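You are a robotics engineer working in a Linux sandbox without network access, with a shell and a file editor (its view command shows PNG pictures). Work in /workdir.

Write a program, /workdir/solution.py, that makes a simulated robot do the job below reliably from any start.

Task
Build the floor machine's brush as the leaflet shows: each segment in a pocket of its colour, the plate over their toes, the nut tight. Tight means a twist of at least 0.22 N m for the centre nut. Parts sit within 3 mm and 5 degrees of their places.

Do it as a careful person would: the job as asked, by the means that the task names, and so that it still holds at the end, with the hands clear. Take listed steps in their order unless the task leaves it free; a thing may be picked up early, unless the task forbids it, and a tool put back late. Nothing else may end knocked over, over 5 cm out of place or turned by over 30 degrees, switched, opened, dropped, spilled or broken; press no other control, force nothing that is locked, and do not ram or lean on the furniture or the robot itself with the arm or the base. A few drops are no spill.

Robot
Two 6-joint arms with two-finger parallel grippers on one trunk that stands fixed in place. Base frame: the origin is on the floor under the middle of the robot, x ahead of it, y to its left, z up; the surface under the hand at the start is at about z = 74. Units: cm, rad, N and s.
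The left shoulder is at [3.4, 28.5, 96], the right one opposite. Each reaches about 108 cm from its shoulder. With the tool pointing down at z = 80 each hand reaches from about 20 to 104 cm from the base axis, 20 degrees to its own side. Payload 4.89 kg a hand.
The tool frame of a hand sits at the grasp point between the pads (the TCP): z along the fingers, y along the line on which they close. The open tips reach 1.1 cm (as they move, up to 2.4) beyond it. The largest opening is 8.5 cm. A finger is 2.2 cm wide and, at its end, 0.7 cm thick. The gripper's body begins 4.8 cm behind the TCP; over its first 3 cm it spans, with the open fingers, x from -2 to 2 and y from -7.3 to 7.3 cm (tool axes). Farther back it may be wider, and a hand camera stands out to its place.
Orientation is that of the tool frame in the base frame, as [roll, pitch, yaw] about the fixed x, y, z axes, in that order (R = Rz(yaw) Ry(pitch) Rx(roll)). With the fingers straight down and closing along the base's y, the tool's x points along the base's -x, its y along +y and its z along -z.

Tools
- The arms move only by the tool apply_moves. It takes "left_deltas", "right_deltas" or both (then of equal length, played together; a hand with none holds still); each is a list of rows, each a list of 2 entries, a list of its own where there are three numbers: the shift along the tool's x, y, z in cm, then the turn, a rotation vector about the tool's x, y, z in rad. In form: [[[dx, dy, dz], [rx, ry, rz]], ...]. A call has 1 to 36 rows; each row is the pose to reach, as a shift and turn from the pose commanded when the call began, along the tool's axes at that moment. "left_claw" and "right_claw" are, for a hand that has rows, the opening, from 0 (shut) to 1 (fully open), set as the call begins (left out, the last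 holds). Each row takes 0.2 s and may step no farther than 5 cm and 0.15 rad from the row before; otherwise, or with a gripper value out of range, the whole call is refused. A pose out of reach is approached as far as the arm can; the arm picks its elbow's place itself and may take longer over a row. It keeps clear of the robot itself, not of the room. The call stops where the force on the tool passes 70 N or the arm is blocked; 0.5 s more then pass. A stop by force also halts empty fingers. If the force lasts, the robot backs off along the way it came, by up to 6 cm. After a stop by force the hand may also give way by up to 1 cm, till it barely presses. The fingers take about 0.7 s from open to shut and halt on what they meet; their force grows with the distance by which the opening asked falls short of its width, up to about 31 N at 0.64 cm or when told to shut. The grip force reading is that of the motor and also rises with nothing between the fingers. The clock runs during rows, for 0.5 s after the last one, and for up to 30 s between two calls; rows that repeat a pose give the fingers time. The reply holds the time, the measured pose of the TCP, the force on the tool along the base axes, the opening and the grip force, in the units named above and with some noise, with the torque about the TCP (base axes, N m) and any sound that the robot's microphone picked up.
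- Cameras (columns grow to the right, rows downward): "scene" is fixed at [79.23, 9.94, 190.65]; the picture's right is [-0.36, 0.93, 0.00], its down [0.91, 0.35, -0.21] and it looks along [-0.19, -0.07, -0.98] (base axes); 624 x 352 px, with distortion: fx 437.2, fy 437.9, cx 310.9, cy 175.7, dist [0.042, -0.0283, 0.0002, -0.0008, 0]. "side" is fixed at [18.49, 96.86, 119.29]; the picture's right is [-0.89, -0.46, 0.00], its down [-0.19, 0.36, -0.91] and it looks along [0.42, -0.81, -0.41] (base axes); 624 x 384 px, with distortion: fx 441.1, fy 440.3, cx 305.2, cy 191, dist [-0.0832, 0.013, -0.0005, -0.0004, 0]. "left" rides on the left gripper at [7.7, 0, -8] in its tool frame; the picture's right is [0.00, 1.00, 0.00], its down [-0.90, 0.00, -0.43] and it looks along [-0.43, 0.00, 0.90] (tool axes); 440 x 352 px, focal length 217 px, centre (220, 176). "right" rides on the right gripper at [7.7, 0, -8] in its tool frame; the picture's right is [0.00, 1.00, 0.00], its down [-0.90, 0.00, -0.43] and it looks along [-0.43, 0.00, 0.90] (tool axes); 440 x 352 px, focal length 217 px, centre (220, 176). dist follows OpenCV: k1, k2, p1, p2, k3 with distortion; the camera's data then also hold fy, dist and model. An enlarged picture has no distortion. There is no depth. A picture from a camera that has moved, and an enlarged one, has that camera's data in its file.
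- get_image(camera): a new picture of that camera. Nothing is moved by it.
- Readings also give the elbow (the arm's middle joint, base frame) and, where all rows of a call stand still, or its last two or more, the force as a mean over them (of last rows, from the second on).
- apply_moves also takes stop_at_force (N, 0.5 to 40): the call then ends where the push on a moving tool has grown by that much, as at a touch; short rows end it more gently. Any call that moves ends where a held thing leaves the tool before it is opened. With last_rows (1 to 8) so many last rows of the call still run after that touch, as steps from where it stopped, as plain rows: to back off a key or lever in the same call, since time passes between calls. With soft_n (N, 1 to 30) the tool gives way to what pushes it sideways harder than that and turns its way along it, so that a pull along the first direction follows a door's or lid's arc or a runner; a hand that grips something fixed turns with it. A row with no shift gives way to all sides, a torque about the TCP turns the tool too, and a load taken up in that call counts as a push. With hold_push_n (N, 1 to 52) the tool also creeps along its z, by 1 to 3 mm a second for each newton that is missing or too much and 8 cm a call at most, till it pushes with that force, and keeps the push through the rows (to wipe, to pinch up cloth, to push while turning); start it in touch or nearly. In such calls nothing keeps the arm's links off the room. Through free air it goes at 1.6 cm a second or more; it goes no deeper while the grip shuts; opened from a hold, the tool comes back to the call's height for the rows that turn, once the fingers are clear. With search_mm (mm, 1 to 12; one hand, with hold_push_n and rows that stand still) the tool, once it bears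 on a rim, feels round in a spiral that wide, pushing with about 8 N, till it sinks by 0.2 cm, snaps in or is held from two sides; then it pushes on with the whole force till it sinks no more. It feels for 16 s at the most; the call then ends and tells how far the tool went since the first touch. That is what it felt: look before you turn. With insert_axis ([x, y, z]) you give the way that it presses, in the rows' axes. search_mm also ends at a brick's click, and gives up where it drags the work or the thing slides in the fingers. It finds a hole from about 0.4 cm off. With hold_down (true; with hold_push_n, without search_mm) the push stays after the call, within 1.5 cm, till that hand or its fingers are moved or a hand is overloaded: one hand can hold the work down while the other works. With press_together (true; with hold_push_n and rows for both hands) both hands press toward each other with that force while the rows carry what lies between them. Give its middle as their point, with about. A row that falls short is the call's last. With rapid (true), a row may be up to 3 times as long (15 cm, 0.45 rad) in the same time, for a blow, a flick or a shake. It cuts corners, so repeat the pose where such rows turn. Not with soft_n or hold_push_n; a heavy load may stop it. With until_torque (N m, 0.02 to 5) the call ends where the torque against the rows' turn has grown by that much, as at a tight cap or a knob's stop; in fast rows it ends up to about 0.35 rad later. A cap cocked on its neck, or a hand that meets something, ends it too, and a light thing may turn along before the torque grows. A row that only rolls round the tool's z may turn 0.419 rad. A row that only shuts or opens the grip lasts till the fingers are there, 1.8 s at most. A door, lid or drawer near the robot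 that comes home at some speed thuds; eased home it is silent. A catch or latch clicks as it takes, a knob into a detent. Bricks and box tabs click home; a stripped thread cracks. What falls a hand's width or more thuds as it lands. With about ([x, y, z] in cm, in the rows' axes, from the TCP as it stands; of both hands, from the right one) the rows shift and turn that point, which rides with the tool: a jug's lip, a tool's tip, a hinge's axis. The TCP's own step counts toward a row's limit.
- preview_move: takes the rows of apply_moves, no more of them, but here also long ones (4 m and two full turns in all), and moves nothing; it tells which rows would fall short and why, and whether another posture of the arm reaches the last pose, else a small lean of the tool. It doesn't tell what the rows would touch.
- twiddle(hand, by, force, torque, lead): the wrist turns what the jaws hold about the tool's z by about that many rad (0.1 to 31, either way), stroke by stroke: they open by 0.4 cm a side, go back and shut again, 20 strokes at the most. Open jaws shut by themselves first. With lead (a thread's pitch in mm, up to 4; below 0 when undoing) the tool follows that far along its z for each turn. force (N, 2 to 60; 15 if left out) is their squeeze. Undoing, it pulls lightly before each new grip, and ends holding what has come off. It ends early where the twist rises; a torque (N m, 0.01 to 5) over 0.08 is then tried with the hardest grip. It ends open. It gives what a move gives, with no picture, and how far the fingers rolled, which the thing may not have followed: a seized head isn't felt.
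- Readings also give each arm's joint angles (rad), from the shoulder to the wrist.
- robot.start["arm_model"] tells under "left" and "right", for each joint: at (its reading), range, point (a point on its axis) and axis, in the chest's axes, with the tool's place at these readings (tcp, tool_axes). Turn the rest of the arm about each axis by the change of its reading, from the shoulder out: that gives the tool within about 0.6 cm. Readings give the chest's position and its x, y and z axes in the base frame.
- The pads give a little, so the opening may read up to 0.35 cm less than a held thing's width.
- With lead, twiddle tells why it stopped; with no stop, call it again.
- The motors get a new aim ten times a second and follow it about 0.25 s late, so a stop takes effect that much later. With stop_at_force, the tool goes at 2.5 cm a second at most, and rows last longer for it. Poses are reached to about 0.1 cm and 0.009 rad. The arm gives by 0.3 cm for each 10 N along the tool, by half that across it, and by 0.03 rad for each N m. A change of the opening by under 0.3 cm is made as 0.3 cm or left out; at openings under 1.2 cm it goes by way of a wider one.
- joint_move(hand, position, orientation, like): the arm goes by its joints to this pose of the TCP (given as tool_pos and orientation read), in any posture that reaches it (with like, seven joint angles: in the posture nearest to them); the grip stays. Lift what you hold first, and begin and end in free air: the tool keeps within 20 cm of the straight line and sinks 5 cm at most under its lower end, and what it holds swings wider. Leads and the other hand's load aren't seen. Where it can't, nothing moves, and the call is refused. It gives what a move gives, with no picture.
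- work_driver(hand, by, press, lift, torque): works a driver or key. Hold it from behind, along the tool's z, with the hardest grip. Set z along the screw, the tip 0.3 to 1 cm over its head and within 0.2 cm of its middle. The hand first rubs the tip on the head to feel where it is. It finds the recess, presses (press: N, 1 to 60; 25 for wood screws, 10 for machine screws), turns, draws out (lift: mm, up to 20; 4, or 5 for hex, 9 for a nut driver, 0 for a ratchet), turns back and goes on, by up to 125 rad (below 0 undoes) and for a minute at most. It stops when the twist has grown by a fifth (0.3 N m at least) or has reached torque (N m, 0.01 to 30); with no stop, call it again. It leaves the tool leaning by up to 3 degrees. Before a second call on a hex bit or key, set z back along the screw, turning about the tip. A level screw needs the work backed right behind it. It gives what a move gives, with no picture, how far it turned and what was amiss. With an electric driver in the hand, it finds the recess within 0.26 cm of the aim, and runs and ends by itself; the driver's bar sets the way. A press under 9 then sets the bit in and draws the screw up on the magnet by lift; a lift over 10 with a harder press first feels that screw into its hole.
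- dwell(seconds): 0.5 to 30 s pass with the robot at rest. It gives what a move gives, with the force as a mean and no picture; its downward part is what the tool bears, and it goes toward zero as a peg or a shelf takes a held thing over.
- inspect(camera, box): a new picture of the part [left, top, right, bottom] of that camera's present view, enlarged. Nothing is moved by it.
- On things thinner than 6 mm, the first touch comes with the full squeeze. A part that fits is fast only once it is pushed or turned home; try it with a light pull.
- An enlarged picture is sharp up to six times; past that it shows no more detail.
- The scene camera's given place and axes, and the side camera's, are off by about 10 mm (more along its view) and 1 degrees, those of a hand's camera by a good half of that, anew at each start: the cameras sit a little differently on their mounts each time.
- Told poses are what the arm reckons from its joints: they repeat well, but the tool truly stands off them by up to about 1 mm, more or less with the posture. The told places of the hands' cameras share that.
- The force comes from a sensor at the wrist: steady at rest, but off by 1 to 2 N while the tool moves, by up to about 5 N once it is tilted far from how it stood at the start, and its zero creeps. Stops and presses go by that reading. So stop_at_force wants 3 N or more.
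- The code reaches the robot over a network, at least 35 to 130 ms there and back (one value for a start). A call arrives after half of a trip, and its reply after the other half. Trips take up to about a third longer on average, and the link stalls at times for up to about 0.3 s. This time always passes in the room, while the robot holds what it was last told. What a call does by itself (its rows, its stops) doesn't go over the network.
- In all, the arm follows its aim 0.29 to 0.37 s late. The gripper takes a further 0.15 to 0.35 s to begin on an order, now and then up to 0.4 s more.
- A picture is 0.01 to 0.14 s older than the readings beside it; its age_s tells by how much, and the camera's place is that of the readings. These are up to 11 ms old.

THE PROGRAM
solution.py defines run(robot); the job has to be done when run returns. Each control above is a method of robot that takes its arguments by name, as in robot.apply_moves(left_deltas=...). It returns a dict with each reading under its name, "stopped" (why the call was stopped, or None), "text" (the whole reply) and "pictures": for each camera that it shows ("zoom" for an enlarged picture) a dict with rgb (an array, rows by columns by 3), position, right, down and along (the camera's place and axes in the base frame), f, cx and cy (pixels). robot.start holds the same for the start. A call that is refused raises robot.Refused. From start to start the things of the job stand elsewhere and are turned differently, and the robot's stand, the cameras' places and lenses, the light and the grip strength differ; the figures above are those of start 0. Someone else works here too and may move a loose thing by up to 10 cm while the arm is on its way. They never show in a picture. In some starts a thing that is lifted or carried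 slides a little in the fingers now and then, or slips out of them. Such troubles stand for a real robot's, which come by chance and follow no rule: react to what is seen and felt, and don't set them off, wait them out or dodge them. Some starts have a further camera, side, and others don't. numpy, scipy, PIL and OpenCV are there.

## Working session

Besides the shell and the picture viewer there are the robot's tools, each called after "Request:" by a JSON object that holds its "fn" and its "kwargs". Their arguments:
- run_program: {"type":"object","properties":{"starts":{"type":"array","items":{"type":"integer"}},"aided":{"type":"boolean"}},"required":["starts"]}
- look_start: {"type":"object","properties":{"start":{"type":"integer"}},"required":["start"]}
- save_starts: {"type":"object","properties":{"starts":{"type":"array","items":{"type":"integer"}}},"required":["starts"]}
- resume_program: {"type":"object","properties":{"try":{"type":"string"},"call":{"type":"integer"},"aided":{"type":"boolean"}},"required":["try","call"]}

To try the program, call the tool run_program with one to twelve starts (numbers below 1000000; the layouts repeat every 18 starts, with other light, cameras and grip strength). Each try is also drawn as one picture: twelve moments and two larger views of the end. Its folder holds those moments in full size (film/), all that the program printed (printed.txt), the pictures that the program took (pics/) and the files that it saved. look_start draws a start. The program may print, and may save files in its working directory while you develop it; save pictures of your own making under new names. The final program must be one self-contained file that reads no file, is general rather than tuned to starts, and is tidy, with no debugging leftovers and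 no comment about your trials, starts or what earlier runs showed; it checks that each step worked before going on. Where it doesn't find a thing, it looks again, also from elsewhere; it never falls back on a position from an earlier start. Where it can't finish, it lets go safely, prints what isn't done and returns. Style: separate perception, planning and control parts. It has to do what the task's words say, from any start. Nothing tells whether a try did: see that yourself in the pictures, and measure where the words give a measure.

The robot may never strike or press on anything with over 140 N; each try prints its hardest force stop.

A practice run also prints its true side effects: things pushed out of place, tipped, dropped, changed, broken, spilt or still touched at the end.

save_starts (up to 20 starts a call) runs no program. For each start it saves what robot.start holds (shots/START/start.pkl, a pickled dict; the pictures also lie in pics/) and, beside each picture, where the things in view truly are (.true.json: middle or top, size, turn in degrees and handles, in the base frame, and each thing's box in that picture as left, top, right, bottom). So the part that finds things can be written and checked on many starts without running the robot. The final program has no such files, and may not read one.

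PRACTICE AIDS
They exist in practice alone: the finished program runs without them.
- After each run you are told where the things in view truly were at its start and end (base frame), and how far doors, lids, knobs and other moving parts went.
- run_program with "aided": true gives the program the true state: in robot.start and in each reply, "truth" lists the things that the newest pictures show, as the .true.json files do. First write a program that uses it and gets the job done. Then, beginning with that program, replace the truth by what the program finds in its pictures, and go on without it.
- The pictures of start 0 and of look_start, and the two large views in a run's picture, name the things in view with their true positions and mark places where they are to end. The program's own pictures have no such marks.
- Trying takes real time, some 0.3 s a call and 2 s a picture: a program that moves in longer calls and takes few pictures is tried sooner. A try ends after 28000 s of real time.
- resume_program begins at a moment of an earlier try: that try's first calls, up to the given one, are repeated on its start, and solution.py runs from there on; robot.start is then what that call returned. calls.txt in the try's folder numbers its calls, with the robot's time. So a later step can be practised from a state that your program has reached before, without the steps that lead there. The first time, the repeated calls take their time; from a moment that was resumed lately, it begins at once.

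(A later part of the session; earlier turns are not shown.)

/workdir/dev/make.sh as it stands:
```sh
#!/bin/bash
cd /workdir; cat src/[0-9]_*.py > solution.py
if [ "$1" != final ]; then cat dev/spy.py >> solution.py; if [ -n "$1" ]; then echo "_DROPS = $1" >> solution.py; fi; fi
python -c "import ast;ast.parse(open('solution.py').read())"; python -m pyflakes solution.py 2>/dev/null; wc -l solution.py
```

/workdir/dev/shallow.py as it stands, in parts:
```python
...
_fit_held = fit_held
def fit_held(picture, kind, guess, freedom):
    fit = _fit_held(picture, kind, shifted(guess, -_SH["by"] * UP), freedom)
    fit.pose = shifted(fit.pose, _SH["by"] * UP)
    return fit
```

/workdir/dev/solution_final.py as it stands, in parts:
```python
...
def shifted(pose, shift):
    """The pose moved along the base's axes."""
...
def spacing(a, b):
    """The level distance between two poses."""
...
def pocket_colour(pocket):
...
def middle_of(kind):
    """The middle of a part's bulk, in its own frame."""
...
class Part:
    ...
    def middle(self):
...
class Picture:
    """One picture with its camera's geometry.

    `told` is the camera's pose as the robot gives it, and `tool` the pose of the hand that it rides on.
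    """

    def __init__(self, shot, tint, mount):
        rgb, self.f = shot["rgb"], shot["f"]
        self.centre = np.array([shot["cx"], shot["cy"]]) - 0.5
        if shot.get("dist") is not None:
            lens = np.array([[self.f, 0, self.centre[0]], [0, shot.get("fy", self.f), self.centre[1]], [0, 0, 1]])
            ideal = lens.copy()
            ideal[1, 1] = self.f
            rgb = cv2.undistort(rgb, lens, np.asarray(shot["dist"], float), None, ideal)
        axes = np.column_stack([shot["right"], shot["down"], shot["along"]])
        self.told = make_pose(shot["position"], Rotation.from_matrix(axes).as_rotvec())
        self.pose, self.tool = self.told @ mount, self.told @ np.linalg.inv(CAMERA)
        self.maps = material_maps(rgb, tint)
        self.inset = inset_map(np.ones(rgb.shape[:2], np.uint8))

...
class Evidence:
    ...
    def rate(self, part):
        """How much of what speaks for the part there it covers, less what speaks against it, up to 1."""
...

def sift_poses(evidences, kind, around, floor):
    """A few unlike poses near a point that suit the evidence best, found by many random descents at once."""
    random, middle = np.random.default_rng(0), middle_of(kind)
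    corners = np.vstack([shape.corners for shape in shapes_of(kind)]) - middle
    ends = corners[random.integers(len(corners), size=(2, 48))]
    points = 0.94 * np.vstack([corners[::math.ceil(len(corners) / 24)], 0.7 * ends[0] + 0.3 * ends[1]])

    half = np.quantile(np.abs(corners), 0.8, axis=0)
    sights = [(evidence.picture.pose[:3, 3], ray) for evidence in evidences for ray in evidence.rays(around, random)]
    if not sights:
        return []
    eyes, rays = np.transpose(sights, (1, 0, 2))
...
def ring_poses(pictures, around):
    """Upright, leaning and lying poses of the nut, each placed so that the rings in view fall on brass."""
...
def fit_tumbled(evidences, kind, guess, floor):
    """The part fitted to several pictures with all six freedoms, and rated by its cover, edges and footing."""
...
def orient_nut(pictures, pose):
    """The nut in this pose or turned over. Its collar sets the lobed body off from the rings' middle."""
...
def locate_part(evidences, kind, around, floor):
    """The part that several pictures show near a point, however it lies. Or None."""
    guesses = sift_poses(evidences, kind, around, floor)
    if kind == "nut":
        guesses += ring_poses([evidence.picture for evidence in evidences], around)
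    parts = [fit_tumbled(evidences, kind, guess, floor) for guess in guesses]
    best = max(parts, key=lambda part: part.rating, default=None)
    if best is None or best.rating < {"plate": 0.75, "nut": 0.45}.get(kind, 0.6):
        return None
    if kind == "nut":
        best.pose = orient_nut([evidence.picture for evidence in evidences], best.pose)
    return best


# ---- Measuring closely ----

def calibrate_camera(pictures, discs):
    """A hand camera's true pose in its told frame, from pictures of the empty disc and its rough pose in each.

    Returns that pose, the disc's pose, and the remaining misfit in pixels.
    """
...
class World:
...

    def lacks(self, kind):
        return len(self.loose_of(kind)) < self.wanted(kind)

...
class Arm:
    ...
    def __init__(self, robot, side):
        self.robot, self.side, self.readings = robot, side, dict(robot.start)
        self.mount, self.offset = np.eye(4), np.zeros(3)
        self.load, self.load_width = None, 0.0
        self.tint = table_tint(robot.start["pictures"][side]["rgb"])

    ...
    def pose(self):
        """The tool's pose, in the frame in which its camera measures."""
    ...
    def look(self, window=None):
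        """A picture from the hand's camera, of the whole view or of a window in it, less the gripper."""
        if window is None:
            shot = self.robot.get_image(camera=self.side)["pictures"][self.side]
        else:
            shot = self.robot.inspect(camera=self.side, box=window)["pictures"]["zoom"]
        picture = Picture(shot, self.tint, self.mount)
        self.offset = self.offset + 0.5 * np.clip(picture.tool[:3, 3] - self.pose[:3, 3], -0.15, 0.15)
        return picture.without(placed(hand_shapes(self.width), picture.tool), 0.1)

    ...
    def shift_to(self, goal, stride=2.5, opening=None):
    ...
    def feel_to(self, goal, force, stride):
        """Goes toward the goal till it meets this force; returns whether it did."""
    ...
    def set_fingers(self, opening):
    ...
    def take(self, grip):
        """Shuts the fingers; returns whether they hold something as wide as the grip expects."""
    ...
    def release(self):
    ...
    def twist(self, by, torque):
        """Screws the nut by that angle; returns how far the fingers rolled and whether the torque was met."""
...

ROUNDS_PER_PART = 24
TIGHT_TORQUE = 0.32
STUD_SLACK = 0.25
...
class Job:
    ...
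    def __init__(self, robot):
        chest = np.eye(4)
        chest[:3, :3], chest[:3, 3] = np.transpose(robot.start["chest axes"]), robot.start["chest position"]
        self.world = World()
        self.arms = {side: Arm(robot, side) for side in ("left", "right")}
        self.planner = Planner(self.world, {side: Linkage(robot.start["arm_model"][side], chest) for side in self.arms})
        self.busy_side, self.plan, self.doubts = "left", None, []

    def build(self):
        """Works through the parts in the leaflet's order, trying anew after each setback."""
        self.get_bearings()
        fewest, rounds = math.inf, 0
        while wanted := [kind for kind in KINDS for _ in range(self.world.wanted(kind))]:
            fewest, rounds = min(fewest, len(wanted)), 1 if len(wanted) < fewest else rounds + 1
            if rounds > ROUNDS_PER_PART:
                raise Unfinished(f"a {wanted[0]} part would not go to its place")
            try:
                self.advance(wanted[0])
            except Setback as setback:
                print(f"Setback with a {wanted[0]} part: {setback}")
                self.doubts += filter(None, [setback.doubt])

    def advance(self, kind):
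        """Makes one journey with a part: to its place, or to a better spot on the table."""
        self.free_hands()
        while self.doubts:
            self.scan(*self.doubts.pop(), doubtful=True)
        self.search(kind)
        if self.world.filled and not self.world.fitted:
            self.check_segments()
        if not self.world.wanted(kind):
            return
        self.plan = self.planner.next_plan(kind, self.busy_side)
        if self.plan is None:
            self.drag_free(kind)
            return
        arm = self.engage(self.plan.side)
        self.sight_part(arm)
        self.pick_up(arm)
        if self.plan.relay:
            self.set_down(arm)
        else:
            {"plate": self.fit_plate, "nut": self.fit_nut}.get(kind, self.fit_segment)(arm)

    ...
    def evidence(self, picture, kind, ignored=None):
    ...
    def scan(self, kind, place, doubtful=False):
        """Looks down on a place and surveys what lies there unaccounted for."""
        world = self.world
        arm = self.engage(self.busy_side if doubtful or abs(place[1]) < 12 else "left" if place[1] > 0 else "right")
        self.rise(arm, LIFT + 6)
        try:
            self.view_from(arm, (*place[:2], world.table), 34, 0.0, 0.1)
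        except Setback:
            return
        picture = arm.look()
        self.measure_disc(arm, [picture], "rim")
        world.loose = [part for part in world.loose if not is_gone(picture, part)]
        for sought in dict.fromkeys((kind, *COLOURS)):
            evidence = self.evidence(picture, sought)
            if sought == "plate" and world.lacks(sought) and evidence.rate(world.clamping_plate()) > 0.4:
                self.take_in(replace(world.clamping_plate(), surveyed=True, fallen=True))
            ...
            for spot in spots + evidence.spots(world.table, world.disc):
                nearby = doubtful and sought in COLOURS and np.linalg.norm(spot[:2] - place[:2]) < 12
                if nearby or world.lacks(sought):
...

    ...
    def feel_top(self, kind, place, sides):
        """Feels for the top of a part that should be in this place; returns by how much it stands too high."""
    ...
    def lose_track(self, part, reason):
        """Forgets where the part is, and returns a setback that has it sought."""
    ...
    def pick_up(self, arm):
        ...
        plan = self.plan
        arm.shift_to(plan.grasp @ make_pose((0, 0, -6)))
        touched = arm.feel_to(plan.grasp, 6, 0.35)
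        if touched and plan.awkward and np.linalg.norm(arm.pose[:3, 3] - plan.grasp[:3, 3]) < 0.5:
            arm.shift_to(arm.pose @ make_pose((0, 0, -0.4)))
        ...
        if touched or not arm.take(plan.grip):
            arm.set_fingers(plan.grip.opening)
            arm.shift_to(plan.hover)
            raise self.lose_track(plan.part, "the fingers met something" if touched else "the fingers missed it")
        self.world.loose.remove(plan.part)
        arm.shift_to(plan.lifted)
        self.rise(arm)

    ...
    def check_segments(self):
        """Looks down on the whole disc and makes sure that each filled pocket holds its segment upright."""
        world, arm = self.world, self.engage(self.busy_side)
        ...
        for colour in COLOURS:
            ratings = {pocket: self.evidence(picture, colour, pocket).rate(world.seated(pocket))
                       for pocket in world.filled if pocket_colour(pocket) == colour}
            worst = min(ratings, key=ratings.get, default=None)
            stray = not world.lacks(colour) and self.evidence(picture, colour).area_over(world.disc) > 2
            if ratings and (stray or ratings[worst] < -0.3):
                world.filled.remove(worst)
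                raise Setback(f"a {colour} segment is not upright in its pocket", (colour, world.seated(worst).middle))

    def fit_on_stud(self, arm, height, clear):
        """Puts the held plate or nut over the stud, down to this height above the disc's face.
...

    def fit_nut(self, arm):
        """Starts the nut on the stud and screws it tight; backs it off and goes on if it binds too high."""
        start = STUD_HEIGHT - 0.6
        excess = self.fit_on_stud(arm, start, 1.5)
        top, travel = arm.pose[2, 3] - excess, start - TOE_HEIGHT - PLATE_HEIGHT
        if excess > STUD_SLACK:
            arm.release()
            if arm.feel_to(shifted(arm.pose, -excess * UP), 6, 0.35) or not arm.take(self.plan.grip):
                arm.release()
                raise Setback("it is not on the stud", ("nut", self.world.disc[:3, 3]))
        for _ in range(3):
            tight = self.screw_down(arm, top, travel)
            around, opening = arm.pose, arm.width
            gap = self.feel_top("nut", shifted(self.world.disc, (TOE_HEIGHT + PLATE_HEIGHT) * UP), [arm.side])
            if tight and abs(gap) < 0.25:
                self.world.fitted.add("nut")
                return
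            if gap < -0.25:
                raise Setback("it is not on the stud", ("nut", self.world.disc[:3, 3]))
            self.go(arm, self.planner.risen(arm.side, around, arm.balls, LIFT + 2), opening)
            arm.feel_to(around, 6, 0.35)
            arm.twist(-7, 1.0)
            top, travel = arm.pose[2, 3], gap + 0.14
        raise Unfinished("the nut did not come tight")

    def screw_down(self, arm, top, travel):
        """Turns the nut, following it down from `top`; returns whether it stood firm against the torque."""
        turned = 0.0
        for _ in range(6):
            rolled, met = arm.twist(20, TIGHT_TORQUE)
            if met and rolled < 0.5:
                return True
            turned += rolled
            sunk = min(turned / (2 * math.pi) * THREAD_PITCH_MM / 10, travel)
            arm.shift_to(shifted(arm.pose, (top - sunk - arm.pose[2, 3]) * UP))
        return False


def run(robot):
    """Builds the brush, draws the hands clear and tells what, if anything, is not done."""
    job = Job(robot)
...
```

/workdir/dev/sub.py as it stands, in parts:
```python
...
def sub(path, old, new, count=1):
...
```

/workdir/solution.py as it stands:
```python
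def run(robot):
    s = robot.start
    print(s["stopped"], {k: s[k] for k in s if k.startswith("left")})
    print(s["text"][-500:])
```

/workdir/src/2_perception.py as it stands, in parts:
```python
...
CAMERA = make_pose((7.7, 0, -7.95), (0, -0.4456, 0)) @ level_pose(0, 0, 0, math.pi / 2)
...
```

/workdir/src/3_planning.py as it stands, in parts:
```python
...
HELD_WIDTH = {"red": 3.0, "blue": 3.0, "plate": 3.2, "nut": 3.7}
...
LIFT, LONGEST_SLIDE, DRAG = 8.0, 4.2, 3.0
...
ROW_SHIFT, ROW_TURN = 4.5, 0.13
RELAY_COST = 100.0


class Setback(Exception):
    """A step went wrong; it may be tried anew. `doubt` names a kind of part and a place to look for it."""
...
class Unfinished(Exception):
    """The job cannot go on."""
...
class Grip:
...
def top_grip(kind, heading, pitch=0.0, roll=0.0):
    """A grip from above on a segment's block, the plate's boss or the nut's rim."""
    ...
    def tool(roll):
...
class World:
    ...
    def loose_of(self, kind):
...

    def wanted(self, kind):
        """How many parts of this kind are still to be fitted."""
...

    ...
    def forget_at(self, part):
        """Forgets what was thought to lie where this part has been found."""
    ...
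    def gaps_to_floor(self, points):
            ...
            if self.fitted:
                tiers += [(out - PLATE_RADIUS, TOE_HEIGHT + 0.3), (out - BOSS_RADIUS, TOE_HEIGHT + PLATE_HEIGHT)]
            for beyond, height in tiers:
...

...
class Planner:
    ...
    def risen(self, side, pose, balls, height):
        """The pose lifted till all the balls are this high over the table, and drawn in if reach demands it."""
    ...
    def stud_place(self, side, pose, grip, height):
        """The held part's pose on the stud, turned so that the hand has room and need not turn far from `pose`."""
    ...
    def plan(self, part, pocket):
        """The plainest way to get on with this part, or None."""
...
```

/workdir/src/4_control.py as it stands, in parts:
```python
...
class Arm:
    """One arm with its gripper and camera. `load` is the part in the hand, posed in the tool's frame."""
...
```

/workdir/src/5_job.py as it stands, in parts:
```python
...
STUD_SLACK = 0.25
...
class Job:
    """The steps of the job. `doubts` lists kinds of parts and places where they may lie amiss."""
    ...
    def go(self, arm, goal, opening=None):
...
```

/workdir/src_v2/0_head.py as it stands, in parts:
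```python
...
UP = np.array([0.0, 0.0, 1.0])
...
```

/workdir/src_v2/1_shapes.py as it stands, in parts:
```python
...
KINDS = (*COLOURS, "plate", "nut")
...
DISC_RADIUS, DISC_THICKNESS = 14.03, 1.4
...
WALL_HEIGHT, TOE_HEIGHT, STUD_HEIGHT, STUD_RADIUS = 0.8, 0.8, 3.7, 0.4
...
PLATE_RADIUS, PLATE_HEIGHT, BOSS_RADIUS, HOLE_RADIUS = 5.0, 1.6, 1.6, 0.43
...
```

```bash
cd /workdir && cp -r src src_031 && cat dev/sub.py && cat > dev/e6.py <<'E'
exec(open('dev/sub.py').read())
# told camera place
sub(P, '''    `told` is the camera's pose as the robot gives it, and `tool` the pose of the hand that it rides on.
''', '''    `told` is the camera's pose as the robot gives it. The arm that took it sets `tool`, its hand's pose.
''')
sub(P, "self.pose, self.tool = self.told @ mount, self.told @ np.linalg.inv(CAMERA)", "self.pose, self.tool = self.told @ mount, None")
sub(P, '''def fit_held(picture''', '''def match_readings(pairs):
    """From pairs of a camera's told pose and its tool's told place, how the two hang together.

    Returns the camera's told pose on the tool, and the level shift that the tool's places lack.
    """
    hands = [camera @ np.linalg.inv(CAMERA) for camera, _ in pairs]
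    slopes = np.vstack([np.hstack([hand[:3, :3], np.eye(3, 2)]) for hand in hands])
    misses = np.concatenate([hand[:3, 3] - place for hand, (_, place) in zip(hands, pairs)])
    shifts = np.linalg.solve(slopes.T @ slopes + 0.01 * np.eye(5), slopes.T @ misses)
    return shifted(CAMERA, shifts[:3]), np.r_[shifts[3:], 0]


def fit_held(picture''')
sub(C, "self.mount, self.offset = np.eye(4), np.zeros(3)", "self.mount, self.offset, self.pairs = np.eye(4), np.zeros(3), []")
sub(C, '''        self.offset = self.offset + 0.5 * np.clip(picture.tool[:3, 3] - self.pose[:3, 3], -0.15, 0.15)
''', '''        self.pairs.append((picture.told, self.readings[f"{self.side}_tool_pos"]))
        camera, self.offset = match_readings(self.pairs)
        picture.tool = picture.told @ np.linalg.inv(camera)
''')
# repeated search
sub(P, '''def sift_poses(evidences, kind, around, floor):''', '''def sift_poses(evidences, kind, around, floor, random):''')
sub(P, '''    random, middle = np.random.default_rng(0), middle_of(kind)
''', '''    middle = middle_of(kind)
''')
sub(P, '''    """The part that several pictures show near a point, however it lies. Or None."""
    guesses = sift_poses(evidences, kind, around, floor)
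    if kind == "nut":
        guesses += ring_poses([evidence.picture for evidence in evidences], around)
    parts = [fit_tumbled(evidences, kind, guess, floor) for guess in guesses]
    best = max(parts, key=lambda part: part.rating, default=None)
    if best is None or best.rating < {"plate": 0.75, "nut": 0.45}.get(kind, 0.6):
        return None
    if kind == "nut":
        best.pose = orient_nut([evidence.picture for evidence in evidences], best.pose)
''', '''    """The part that several pictures show near a point, however it lies. Or None.

    The random search may miss, so it is made anew while its best find is neither good nor plainly bad.
    """
    pictures, random = [evidence.picture for evidence in evidences], np.random.default_rng(0)
    least = {"plate": 0.75, "nut": 0.45}.get(kind, 0.6)
    guesses = ring_poses(pictures, around) if kind == "nut" else []
    parts = [fit_tumbled(evidences, kind, guess, floor) for guess in guesses]
    for _ in range(6):
        guesses = sift_poses(evidences, kind, around, floor, random)
        parts += [fit_tumbled(evidences, kind, guess, floor) for guess in guesses]
        best = max(parts, key=lambda part: part.rating, default=None)
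        if best is None or not -0.15 < best.rating - least < 0.4:
            break
    if best is None or best.rating < least:
        return None
    if kind == "nut":
        best.pose = orient_nut(pictures, best.pose)
''')
# a disturbed part is forgotten at once
sub(J, '''        touched = arm.feel_to(plan.grasp, 6, 0.35)
        if touched and plan.awkward''', '''        self.world.loose.remove(plan.part)
        touched = arm.feel_to(plan.grasp, 6, 0.35)
        if touched and plan.awkward''')
sub(J, '''            arm.set_fingers(plan.grip.opening)
            arm.shift_to(plan.hover)
            raise self.lose_track(plan.part, "the fingers met something" if touched else "the fingers missed it")
        self.world.loose.remove(plan.part)
''', '''            self.doubts.append((plan.part.kind, plan.part.middle))
            arm.set_fingers(plan.grip.opening)
            arm.shift_to(plan.hover)
            raise Setback("the fingers met something" if touched else "the fingers missed it")
''')
# strays on the disc
sub(J, '''        """Looks down on the whole disc and makes sure that each filled pocket holds its segment upright."""''',
       '''        """Looks down on the whole disc and makes sure that the segments on it lie as they are thought to."""''')
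sub(J, '''            ratings = {pocket: self.evidence(picture, colour, pocket).rate(world.seated(pocket))
                       for pocket in world.filled if pocket_colour(pocket) == colour}
''', '''            known = world.on_disc(colour)
            ratings = {name: self.evidence(picture, colour, name).rate(part) for name, part in known.items()}
''')
sub(J, '''                world.filled.remove(worst)
                raise Setback(f"a {colour} segment is not upright in its pocket", (colour, world.seated(worst).middle))
''', '''                world.forget_at(known[worst])
                raise Setback(f"a {colour} segment on the disc lies amiss", (colour, world.disc[:3, 3]))
''')
sub(J, "np.linalg.norm(spot[:2] - place[:2]) < 12", "np.linalg.norm(spot[:2] - place[:2]) < AROUND_DISC")
sub(L, '''RELAY_COST = 100.0
''', '''RELAY_COST = 100.0
AROUND_DISC = DISC_RADIUS + 5
NUT_SEAT = TOE_HEIGHT + PLATE_HEIGHT
''')
sub(L, '''    def wanted(self, kind):''', '''    def on_disc(self, colour):
        """The seated segments of this colour by their pockets, and each that has fallen on the disc by itself."""
        fallen = [part for part in self.loose_of(colour) if part.fallen and spacing(part.pose, self.disc) < AROUND_DISC]
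        seated = {pocket: self.seated(pocket) for pocket in self.filled if pocket_colour(pocket) == colour}
        return seated | {part: part for part in fallen}

    def is_on_stud(self, part):
        return (part.kind == "nut" and abs(part.pose[2, 2]) > 0.8
                and np.linalg.norm(part.middle[:2] - self.disc[:2, 3]) < 0.8)

    def wanted(self, kind):''')
sub(L, "(out - BOSS_RADIUS, TOE_HEIGHT + PLATE_HEIGHT)]", "(out - BOSS_RADIUS, NUT_SEAT)]")
# the nut
sub(J, '''        if not self.world.wanted(kind):
            return
        self.plan =''', '''        if not self.world.wanted(kind):
            return
        if kind == "nut" and any(map(self.world.is_on_stud, self.world.loose)):
            self.resume_nut()
            return
        self.plan =''')
s=open(J).read(); a=s.index('    def fit_nut(self, arm):'); b=s.index('    def screw_down')
open(J,'w').write(s[:a]+'''    def fit_nut(self, arm):
        """Starts the nut on the stud, takes it anew if it has slid in the fingers, and tightens it."""
        start = STUD_HEIGHT - 0.6
        excess = self.fit_on_stud(arm, start, 1.5)
        top = arm.pose[2, 3] - excess
        if excess > STUD_SLACK:
            arm.release()
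            if arm.feel_to(shifted(arm.pose, -excess * UP), 6, 0.35) or not arm.take(self.plan.grip):
                arm.release()
                raise Setback("it is not on the stud", ("nut", self.world.disc[:3, 3]))
        self.tighten(arm, top, start - NUT_SEAT)

    def resume_nut(self):
        """Tightens a nut that was found on the stud. It must not be lifted, since the disc may hang on it."""
        self.world.loose = [part for part in self.world.loose if part.kind != "nut"]
        gap = self.feel_nut(self.arms)
        arm = self.arms[self.busy_side]
        self.surround_nut(arm, gap)
        self.tighten(arm, arm.pose[2, 3], gap)

    def feel_nut(self, sides):
        """By how much the nut stands off the plate."""
        return max(self.feel_top("nut", shifted(self.world.disc, NUT_SEAT * UP), sides), 0.0)

    def surround_nut(self, arm, gap):
        """Lowers the open fingers round the nut on the stud."""
        grip = top_grip("nut", 0.0)
        goal = self.planner.stud_place(arm.side, arm.pose, grip, NUT_SEAT + gap) @ grip.held
        self.go(arm, self.planner.risen(arm.side, goal, arm.balls, LIFT + 2), grip.opening)
        if arm.feel_to(goal, 6, 0.35):
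            raise Setback("the fingers met something", ("nut", self.world.disc[:3, 3]))

    def tighten(self, arm, top, travel):
        """Screws the nut tight and feels whether it is down; backs it off and goes on if it binds too high."""
        for _ in range(3):
            tight = self.screw_down(arm, top, travel)
            gap = self.feel_nut([arm.side])
            if tight and gap < 0.25:
                self.world.fitted.add("nut")
                return
            self.surround_nut(arm, gap)
            arm.twist(-7, 1.0)
            top, travel = arm.pose[2, 3], gap + 0.14
        raise Unfinished("the nut did not come tight")

'''+s[b:])
sub(J, '''            if met and rolled < 0.5:''', '''            if arm.width < HELD_WIDTH["nut"]:
                raise Setback("it is not on the stud", ("nut", self.world.disc[:3, 3]))
            if met and rolled < 0.5:''')
E
python dev/e6.py && dev/make.sh final && awk 'length>120' solution.py; grep -n "ignored" src/3_planning.py | head -5; sed -i 's/^    return s\[.rgb.\],Picture(s,\(.*\),mount),rep.get(.truth.)$/    p=Picture(s,\1,mount); p.tool=p.told@np.linalg.inv(CAMERA); return s["rgb"],p,rep.get("truth")/' dev/load.py; grep -n "Picture(" dev/load.py; cat dev/shallow.py dev/topple.py
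```

```text
P,L,C,J,S,H='/workdir/src/2_perception.py','/workdir/src/3_planning.py','/workdir/src/4_control.py','/workdir/src/5_job.py','/workdir/src/1_shapes.py','/workdir/src/0_head.py'
def sub(path, old, new, count=1):
    s=open(path).read(); assert s.count(old)==count, (path, old, s.count(old)); open(path,'w').write(s.replace(old,new))
2054 solution.py
245:    def shapes(self, ignored=None):
247:        parts = [part for part in self.loose if part is not ignored] + [self.clamping_plate()] * bool(self.fitted)
248:        disc = placed(disc_shapes(self.filled - {ignored}), self.disc)
307:    def gaps_to_parts(self, points, ignored=None):
311:                if part is not ignored and np.linalg.norm(points - part.pose[:3, 3], axis=1).min() < 18]
16:    p=Picture(s,table_tint(s['rgb']) if tint is None else tint,mount); p.tool=p.told@np.linalg.inv(CAMERA); return s["rgb"],p,rep.get("truth")
_SH = {"by": 0, "rng": None}
def _before_take(arm, grip):
    if _SH["rng"] is None: _SH["rng"] = np.random.default_rng(_STATE["n"] + int(arm.pose[0, 3] * 100))
    if grip.kind in ("nut", "plate") and grip.suits_assembly and not _SH.get(grip.kind):
        _SH[grip.kind] = True
        _SH["by"] = float(_SH["rng"].uniform(0.3, 0.85)); _say("DEVDROP shallow", grip.kind, round(_SH["by"], 2))
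        arm.shift_to(shifted(arm.pose, _SH["by"] * UP))
    else: _SH["by"] = 0
_wrap(Arm, "take", before=_before_take)
_fit_held = fit_held
def fit_held(picture, kind, guess, freedom):
    fit = _fit_held(picture, kind, shifted(guess, -_SH["by"] * UP), freedom)
    fit.pose = shifted(fit.pose, _SH["by"] * UP)
    return fit

# dev: stand one segment of each colour on its bristles before the job begins
def _topple(r, job):
    w, pl = job.world, job.planner
    rng = np.random.default_rng(int(w.disc[0, 3] * 1000))
    for kind in COLOURS:
        parts = [p for p in w.loose_of(kind) if not p.fallen]; part = parts[rng.integers(len(parts))]
        for quarters in (1, 2):
            grips = [copy.copy(g) for g in pl.all_round_grips(kind) if g.width > 7]
            for g in grips: g.__dict__["rests"] = [x for x in g.rests if quarters_off(x) == quarters]
            try:
                job.plan = pl.relay_plan(part, None, grips)
                if job.plan is None: break
                arm = job.engage(job.plan.side)
                job.go(arm, job.plan.hover, job.plan.grip.opening); job.pick_up(arm); job.set_down(arm)
                place = job.doubts[-1][1]
                while job.doubts: job.scan(*job.doubts.pop(), doubtful=True)
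                part = min(w.loose, key=lambda p: np.linalg.norm(p.middle - place))
            except Setback as e:
                _say("TOPPLE failed", e); job.doubts += filter(None, [e.doubt]); job.free_hands(); break
    _say("TOPPLED")
_wrap(Job, "get_bearings", _topple)
```

```bash
cd /workdir && cat > dev/e7.py <<'E'
exec(open('dev/sub.py').read())
sub(L, '''    def lacks(self, kind):''', '''    def to_fit(self):
        """The kinds of all the parts that are still to be fitted, in the leaflet's order."""
        return [kind for kind in KINDS for _ in range(self.wanted(kind))]

    def lacks(self, kind):''')
sub(J, "while wanted := [kind for kind in KINDS for _ in range(self.world.wanted(kind))]:", "while wanted := self.world.to_fit():")
sub(J, '''        if self.world.filled and not self.world.fitted:
            self.check_segments()
        if not self.world.wanted(kind):
            return
''', '''        if self.world.filled and not self.world.fitted and self.checks_in_a_row < MOST_CHECKS:
            self.checks_in_a_row += 1
            self.check_segments()
        self.checks_in_a_row = 0
        if self.world.to_fit()[:1] != [kind]:
            return
''')
sub(J, '''        self.busy_side, self.plan, self.doubts = "left", None, []
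''', '''        self.busy_side, self.plan, self.doubts, self.checks_in_a_row = "left", None, [], 0
''')
sub(J, "ROUNDS_PER_PART = 24\n", "ROUNDS_PER_PART, MOST_CHECKS = 24, 3\n")
E
python dev/e7.py && cat > dev/nutpaths.py <<'E'

# dev: break off the screwing once, and call the nut loose once
_NP = {"twists": 0, "downs": 0}
_twist = Arm.twist
def _twist2(arm, by, torque):
    result = _twist(arm, by, torque); _NP["twists"] += 1
    if _NP["twists"] == 1 + int(arm.pose[0, 3] * 10) % 3:
        raise Setback("DEVDROP broke off")
    return result
Arm.twist = _twist2
_down = Job.screw_down
def _down2(job, *a):
    tight = _down(job, *a); _NP["downs"] += 1
    return tight and _NP["downs"] > 1
Job.screw_down = _down2
E
dev/make.sh && cat dev/nutpaths.py >> solution.py
```

```text
2163 solution.py
```

Request:
{"fn": "run_program", "kwargs": {"starts": [9019,63,64], "aided": true}}

```text
start 9019: the program ran to its end; ended at 907 s after 306 calls; force stops 0; side effects: none; picture: runs/037_start9019/film.png
truly, at the start (base frame, cm): brush disc middle [61.9, -3.7, 76.5], turned 1.0 degrees; brush segment middle [47.2, 18.9, 76.5], turned 76.0 degrees; brush segment middle [89.8, 35.8, 76.5], turned 170.0 degrees; brush segment middle [53.5, -30.5, 76.5], turned -142.0 degrees; brush segment middle [74.1, 21.1, 76.5], turned 180.0 degrees; brush segment middle [68.6, -22.7, 76.5], turned 1.0 degrees; brush segment middle [67.0, -53.3, 76.5], turned 176.0 degrees; brush segment middle [64.2, 28.5, 76.5], turned 96.0 degrees; brush segment middle [71.8, -42.2, 76.5], turned 13.0 degrees; clamp plate middle [88.1, 19.0, 74.8], turned 19.0 degrees; centre nut middle [67.0, -31.3, 74.8], turned 94.0 degrees
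truly, at the end (base frame, cm): brush disc middle [62.1, -4.0, 76.5], turned 1.0 degrees; brush segment middle [53.7, -4.1, 78.0], turned -179.0 degrees; brush segment middle [56.1, 2.0, 78.0], turned 135.0 degrees; brush segment middle [62.3, -12.5, 78.0], turned -89.0 degrees; brush segment middle [68.1, 2.1, 78.0], turned 46.0 degrees; brush segment middle [62.0, 4.5, 78.0], turned 91.0 degrees; brush segment middle [56.2, -10.1, 78.0], turned -134.0 degrees; brush segment middle [70.6, -3.9, 78.0], turned 1.0 degrees; brush segment middle [68.2, -10.0, 78.0], turned -44.0 degrees; clamp plate middle [62.1, -3.9, 77.0], turned 19.0 degrees; centre nut middle [62.1, -4.0, 78.6], turned 23.0 degrees
truly, parts that move: light switch rocker turns from -7 (shut) to 7 (open) degrees: 7 at the start, 7 to 7 on the way, 7 at the end
The brush is built.
calls 306 robot 907s real 511s

start 63: the program ran to its end; ended at 788 s after 231 calls; force stops 0; side effects: none; picture: runs/037_start63/film.png
truly, at the start (base frame, cm): brush disc middle [50.9, -7.0, 76.5], turned 0.0 degrees; brush segment middle [71.6, 7.2, 76.5], turned 1.0 degrees; brush segment middle [75.5, 33.7, 76.5], turned -90.0 degrees; brush segment middle [64.5, -37.0, 76.5], turned -66.0 degrees; brush segment middle [55.6, 17.9, 76.5], turned 149.0 degrees; brush segment middle [71.1, -17.1, 76.5], turned 169.0 degrees; brush segment middle [57.2, -46.1, 76.5], turned -7.0 degrees; brush segment middle [67.5, 41.3, 76.5], turned 15.0 degrees; brush segment middle [84.1, -32.0, 76.5], turned 21.0 degrees; clamp plate middle [71.9, 20.1, 74.8], turned -2.0 degrees; centre nut middle [50.3, -31.3, 74.8], turned 35.0 degrees; brush leaflet middle [88.4, -4.0, 87.3], turned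 -90.0 degrees
truly, at the end (base frame, cm): brush disc middle [50.8, -7.0, 76.5], turned 0.0 degrees; brush segment middle [59.4, -6.9, 78.0], turned 0.0 degrees; brush segment middle [44.9, -13.0, 78.0], turned -135.0 degrees; brush segment middle [42.3, -7.0, 78.0], turned -180.0 degrees; brush segment middle [56.9, -0.9, 78.0], turned 45.0 degrees; brush segment middle [50.9, -15.5, 78.0], turned -90.0 degrees; brush segment middle [44.8, -1.0, 78.0], turned 135.0 degrees; brush segment middle [50.8, 1.5, 78.0], turned 91.0 degrees; brush segment middle [56.9, -13.0, 78.0], turned -45.0 degrees; clamp plate middle [50.8, -6.9, 77.0], turned -1.0 degrees; centre nut middle [50.8, -7.0, 78.6], turned -36.0 degrees
The brush is built.
calls 231 robot 788s real 454s

start 64: the program ran to its end; ended at 1255 s after 441 calls; force stops 0; side effects: none; picture: runs/037_start64/film.png
truly, at the start (base frame, cm): brush disc middle [70.9, 7.0, 76.5], turned 82.0 degrees; brush segment middle [75.6, 43.3, 76.5], turned 100.0 degrees; brush segment middle [53.0, 38.5, 76.5], turned -68.0 degrees; brush segment middle [89.8, -38.1, 76.5], turned -89.0 degrees; brush segment middle [77.5, 32.3, 76.5], turned 80.0 degrees; brush segment middle [66.2, -36.1, 76.5], turned -158.0 degrees; brush segment middle [76.3, -20.7, 76.5], turned -61.0 degrees; brush segment middle [69.3, 44.7, 76.5], turned 91.0 degrees; brush segment middle [99.0, -24.9, 76.5], turned -109.0 degrees; clamp plate middle [96.8, 40.2, 74.8], turned 116.0 degrees; centre nut middle [88.5, -13.5, 74.8], turned 61.0 degrees
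truly, at the end (base frame, cm): brush disc middle [71.0, 7.1, 76.5], turned 82.0 degrees; brush segment middle [69.9, -1.3, 78.0], turned -97.0 degrees; brush segment middle [65.8, 13.8, 78.0], turned 127.0 degrees; brush segment middle [72.2, 15.5, 78.0], turned 82.0 degrees; brush segment middle [77.8, 12.2, 78.0], turned 38.0 degrees; brush segment middle [62.6, 8.2, 78.0], turned 173.0 degrees; brush segment middle [76.2, 0.3, 78.0], turned -53.0 degrees; brush segment middle [79.4, 6.0, 78.0], turned -8.0 degrees; brush segment middle [64.3, 1.8, 78.0], turned -143.0 degrees; clamp plate middle [71.0, 7.1, 77.0], turned 117.0 degrees; centre nut middle [71.0, 7.1, 78.6], turned 13.0 degrees
truly, parts that move: light switch rocker turns from -7 (shut) to 7 (open) degrees: 7 at the start, 7 to 7 on the way, 7 at the end
The brush is built.
calls 441 robot 1255s real 714s
```

```bash
cd /workdir && for r in 9019 63 64; do echo == $r; grep -E "FELT|twiddle|SAY|LOCATED" runs/037_start$r/trace.txt | sed -E "s/, 'force': 15//; s/the twist at the wrist rose to the torque asked for/TORQUE/; s/Setback with a//" | cut -c1-135 | tail -n 16; done
```

```text
== 9019
[215 535s]    twiddle {'by': 20, 'torque': 0.32} [62.16, -4.0, 80.76] w 5.24  20.001
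[215 535s] SAY  nut part: DEVDROP broke off
[228 559s] LOCATED ('nut', '(62.13,-4.09,78.91,y-27,t3)', 1.56, ([62.1, -4.0, 78.9], 2.0, 0))
[236 584s] FELT nut 0.32
[239 655s]    twiddle {'by': 20, 'torque': 0.32} [62.13, -3.91, 80.51] w 5.68  15.708
[241 683s]    twiddle {'by': 20, 'torque': 0.32} [62.15, -3.91, 80.39] w 5.6 TORQUE 2.356
[241 683s] SAY  nut part: DEVDROP broke off
[274 739s] LOCATED ('nut', '(62.16,-4.06,78.53,y10,t1)', 1.41, ([62.1, -3.9, 78.6], 14.0, 0))
[282 764s] FELT nut -0.05
[285 792s]    twiddle {'by': 20, 'torque': 0.32} [62.26, -3.96, 80.52] w 5.53 TORQUE 0.157
[292 808s] FELT nut -0.03
[295 842s]    twiddle {'by': -7, 'torque': 1.0} [62.14, -3.96, 80.62] w 5.53  -6.999
[296 873s]    twiddle {'by': 20, 'torque': 0.32} [62.14, -3.97, 80.54] w 5.53 TORQUE 6.266
[298 887s]    twiddle {'by': 20, 'torque': 0.32} [62.14, -3.95, 80.56] w 5.32 TORQUE 0.0
[304 900s] FELT nut -0.05
[306 907s] SAY The brush is built.
== 63
[185 405s] FELT plate 0.03
[203 519s]    twiddle {'by': 20, 'torque': 0.32} [50.81, -6.95, 80.83] w 5.47  20.001
[205 590s]    twiddle {'by': 20, 'torque': 0.32} [50.86, -6.97, 80.56] w 5.52  16.755
[207 618s]    twiddle {'by': 20, 'torque': 0.32} [50.89, -6.96, 80.32] w 5.21 TORQUE 1.868
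[209 633s]    twiddle {'by': 20, 'torque': 0.32} [50.85, -6.99, 80.43] w 5.33 TORQUE 0.0
[216 652s] FELT nut -0.06
[219 707s]    twiddle {'by': -7, 'torque': 1.0} [50.84, -6.97, 80.54] w 5.59  -6.999
[220 749s]    twiddle {'by': 20, 'torque': 0.32} [50.79, -6.99, 80.49] w 5.21 TORQUE 6.196
[222 764s]    twiddle {'by': 20, 'torque': 0.32} [50.79, -6.97, 80.46] w 5.23 TORQUE 0.0
[229 780s] FELT nut -0.05
[231 788s] SAY The brush is built.
== 64
[216 488s] SAY  red part: it has slid in the fingers
[232 526s] SAY  red part: it has slid in the fingers
[359 824s] FELT plate 0.05
[374 925s]    twiddle {'by': 20, 'torque': 0.32} [70.99, 7.09, 80.89] w 5.64  18.326
[376 995s]    twiddle {'by': 20, 'torque': 0.32} [71.16, 7.09, 80.5] w 5.6  15.708
[378 1034s]    twiddle {'by': 20, 'torque': 0.32} [71.04, 7.05, 80.45] w 5.52 TORQUE 4.049
[378 1034s] SAY  nut part: DEVDROP broke off
[410 1088s] LOCATED ('nut', '(71.10,7.14,78.53,y3,t2)', 1.59, ([71.0, 7.1, 78.6], 6.0, 0))
[417 1111s] FELT nut 0.0
[420 1139s]    twiddle {'by': 20, 'torque': 0.32} [71.15, 7.12, 80.44] w 5.6 TORQUE 0.0
[427 1156s] FELT nut 0.01
[430 1189s]    twiddle {'by': -7, 'torque': 1.0} [71.02, 7.04, 80.65] w 5.32  -6.999
[431 1220s]    twiddle {'by': 20, 'torque': 0.32} [71.06, 7.08, 80.6] w 5.24 TORQUE 6.405
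[433 1234s]    twiddle {'by': 20, 'torque': 0.32} [71.05, 7.11, 80.53] w 5.32 TORQUE 0.0
[439 1248s] FELT nut 0.02
[441 1255s] SAY The brush is built.
```

```bash
cd /workdir && dev/make.sh '{"count": {"red": 2, "blue": 2, "plate": 1, "nut": 1}, "chance": 0.04, "over": 0.35, "seed": 3}'
```

```text
2164 solution.py
```

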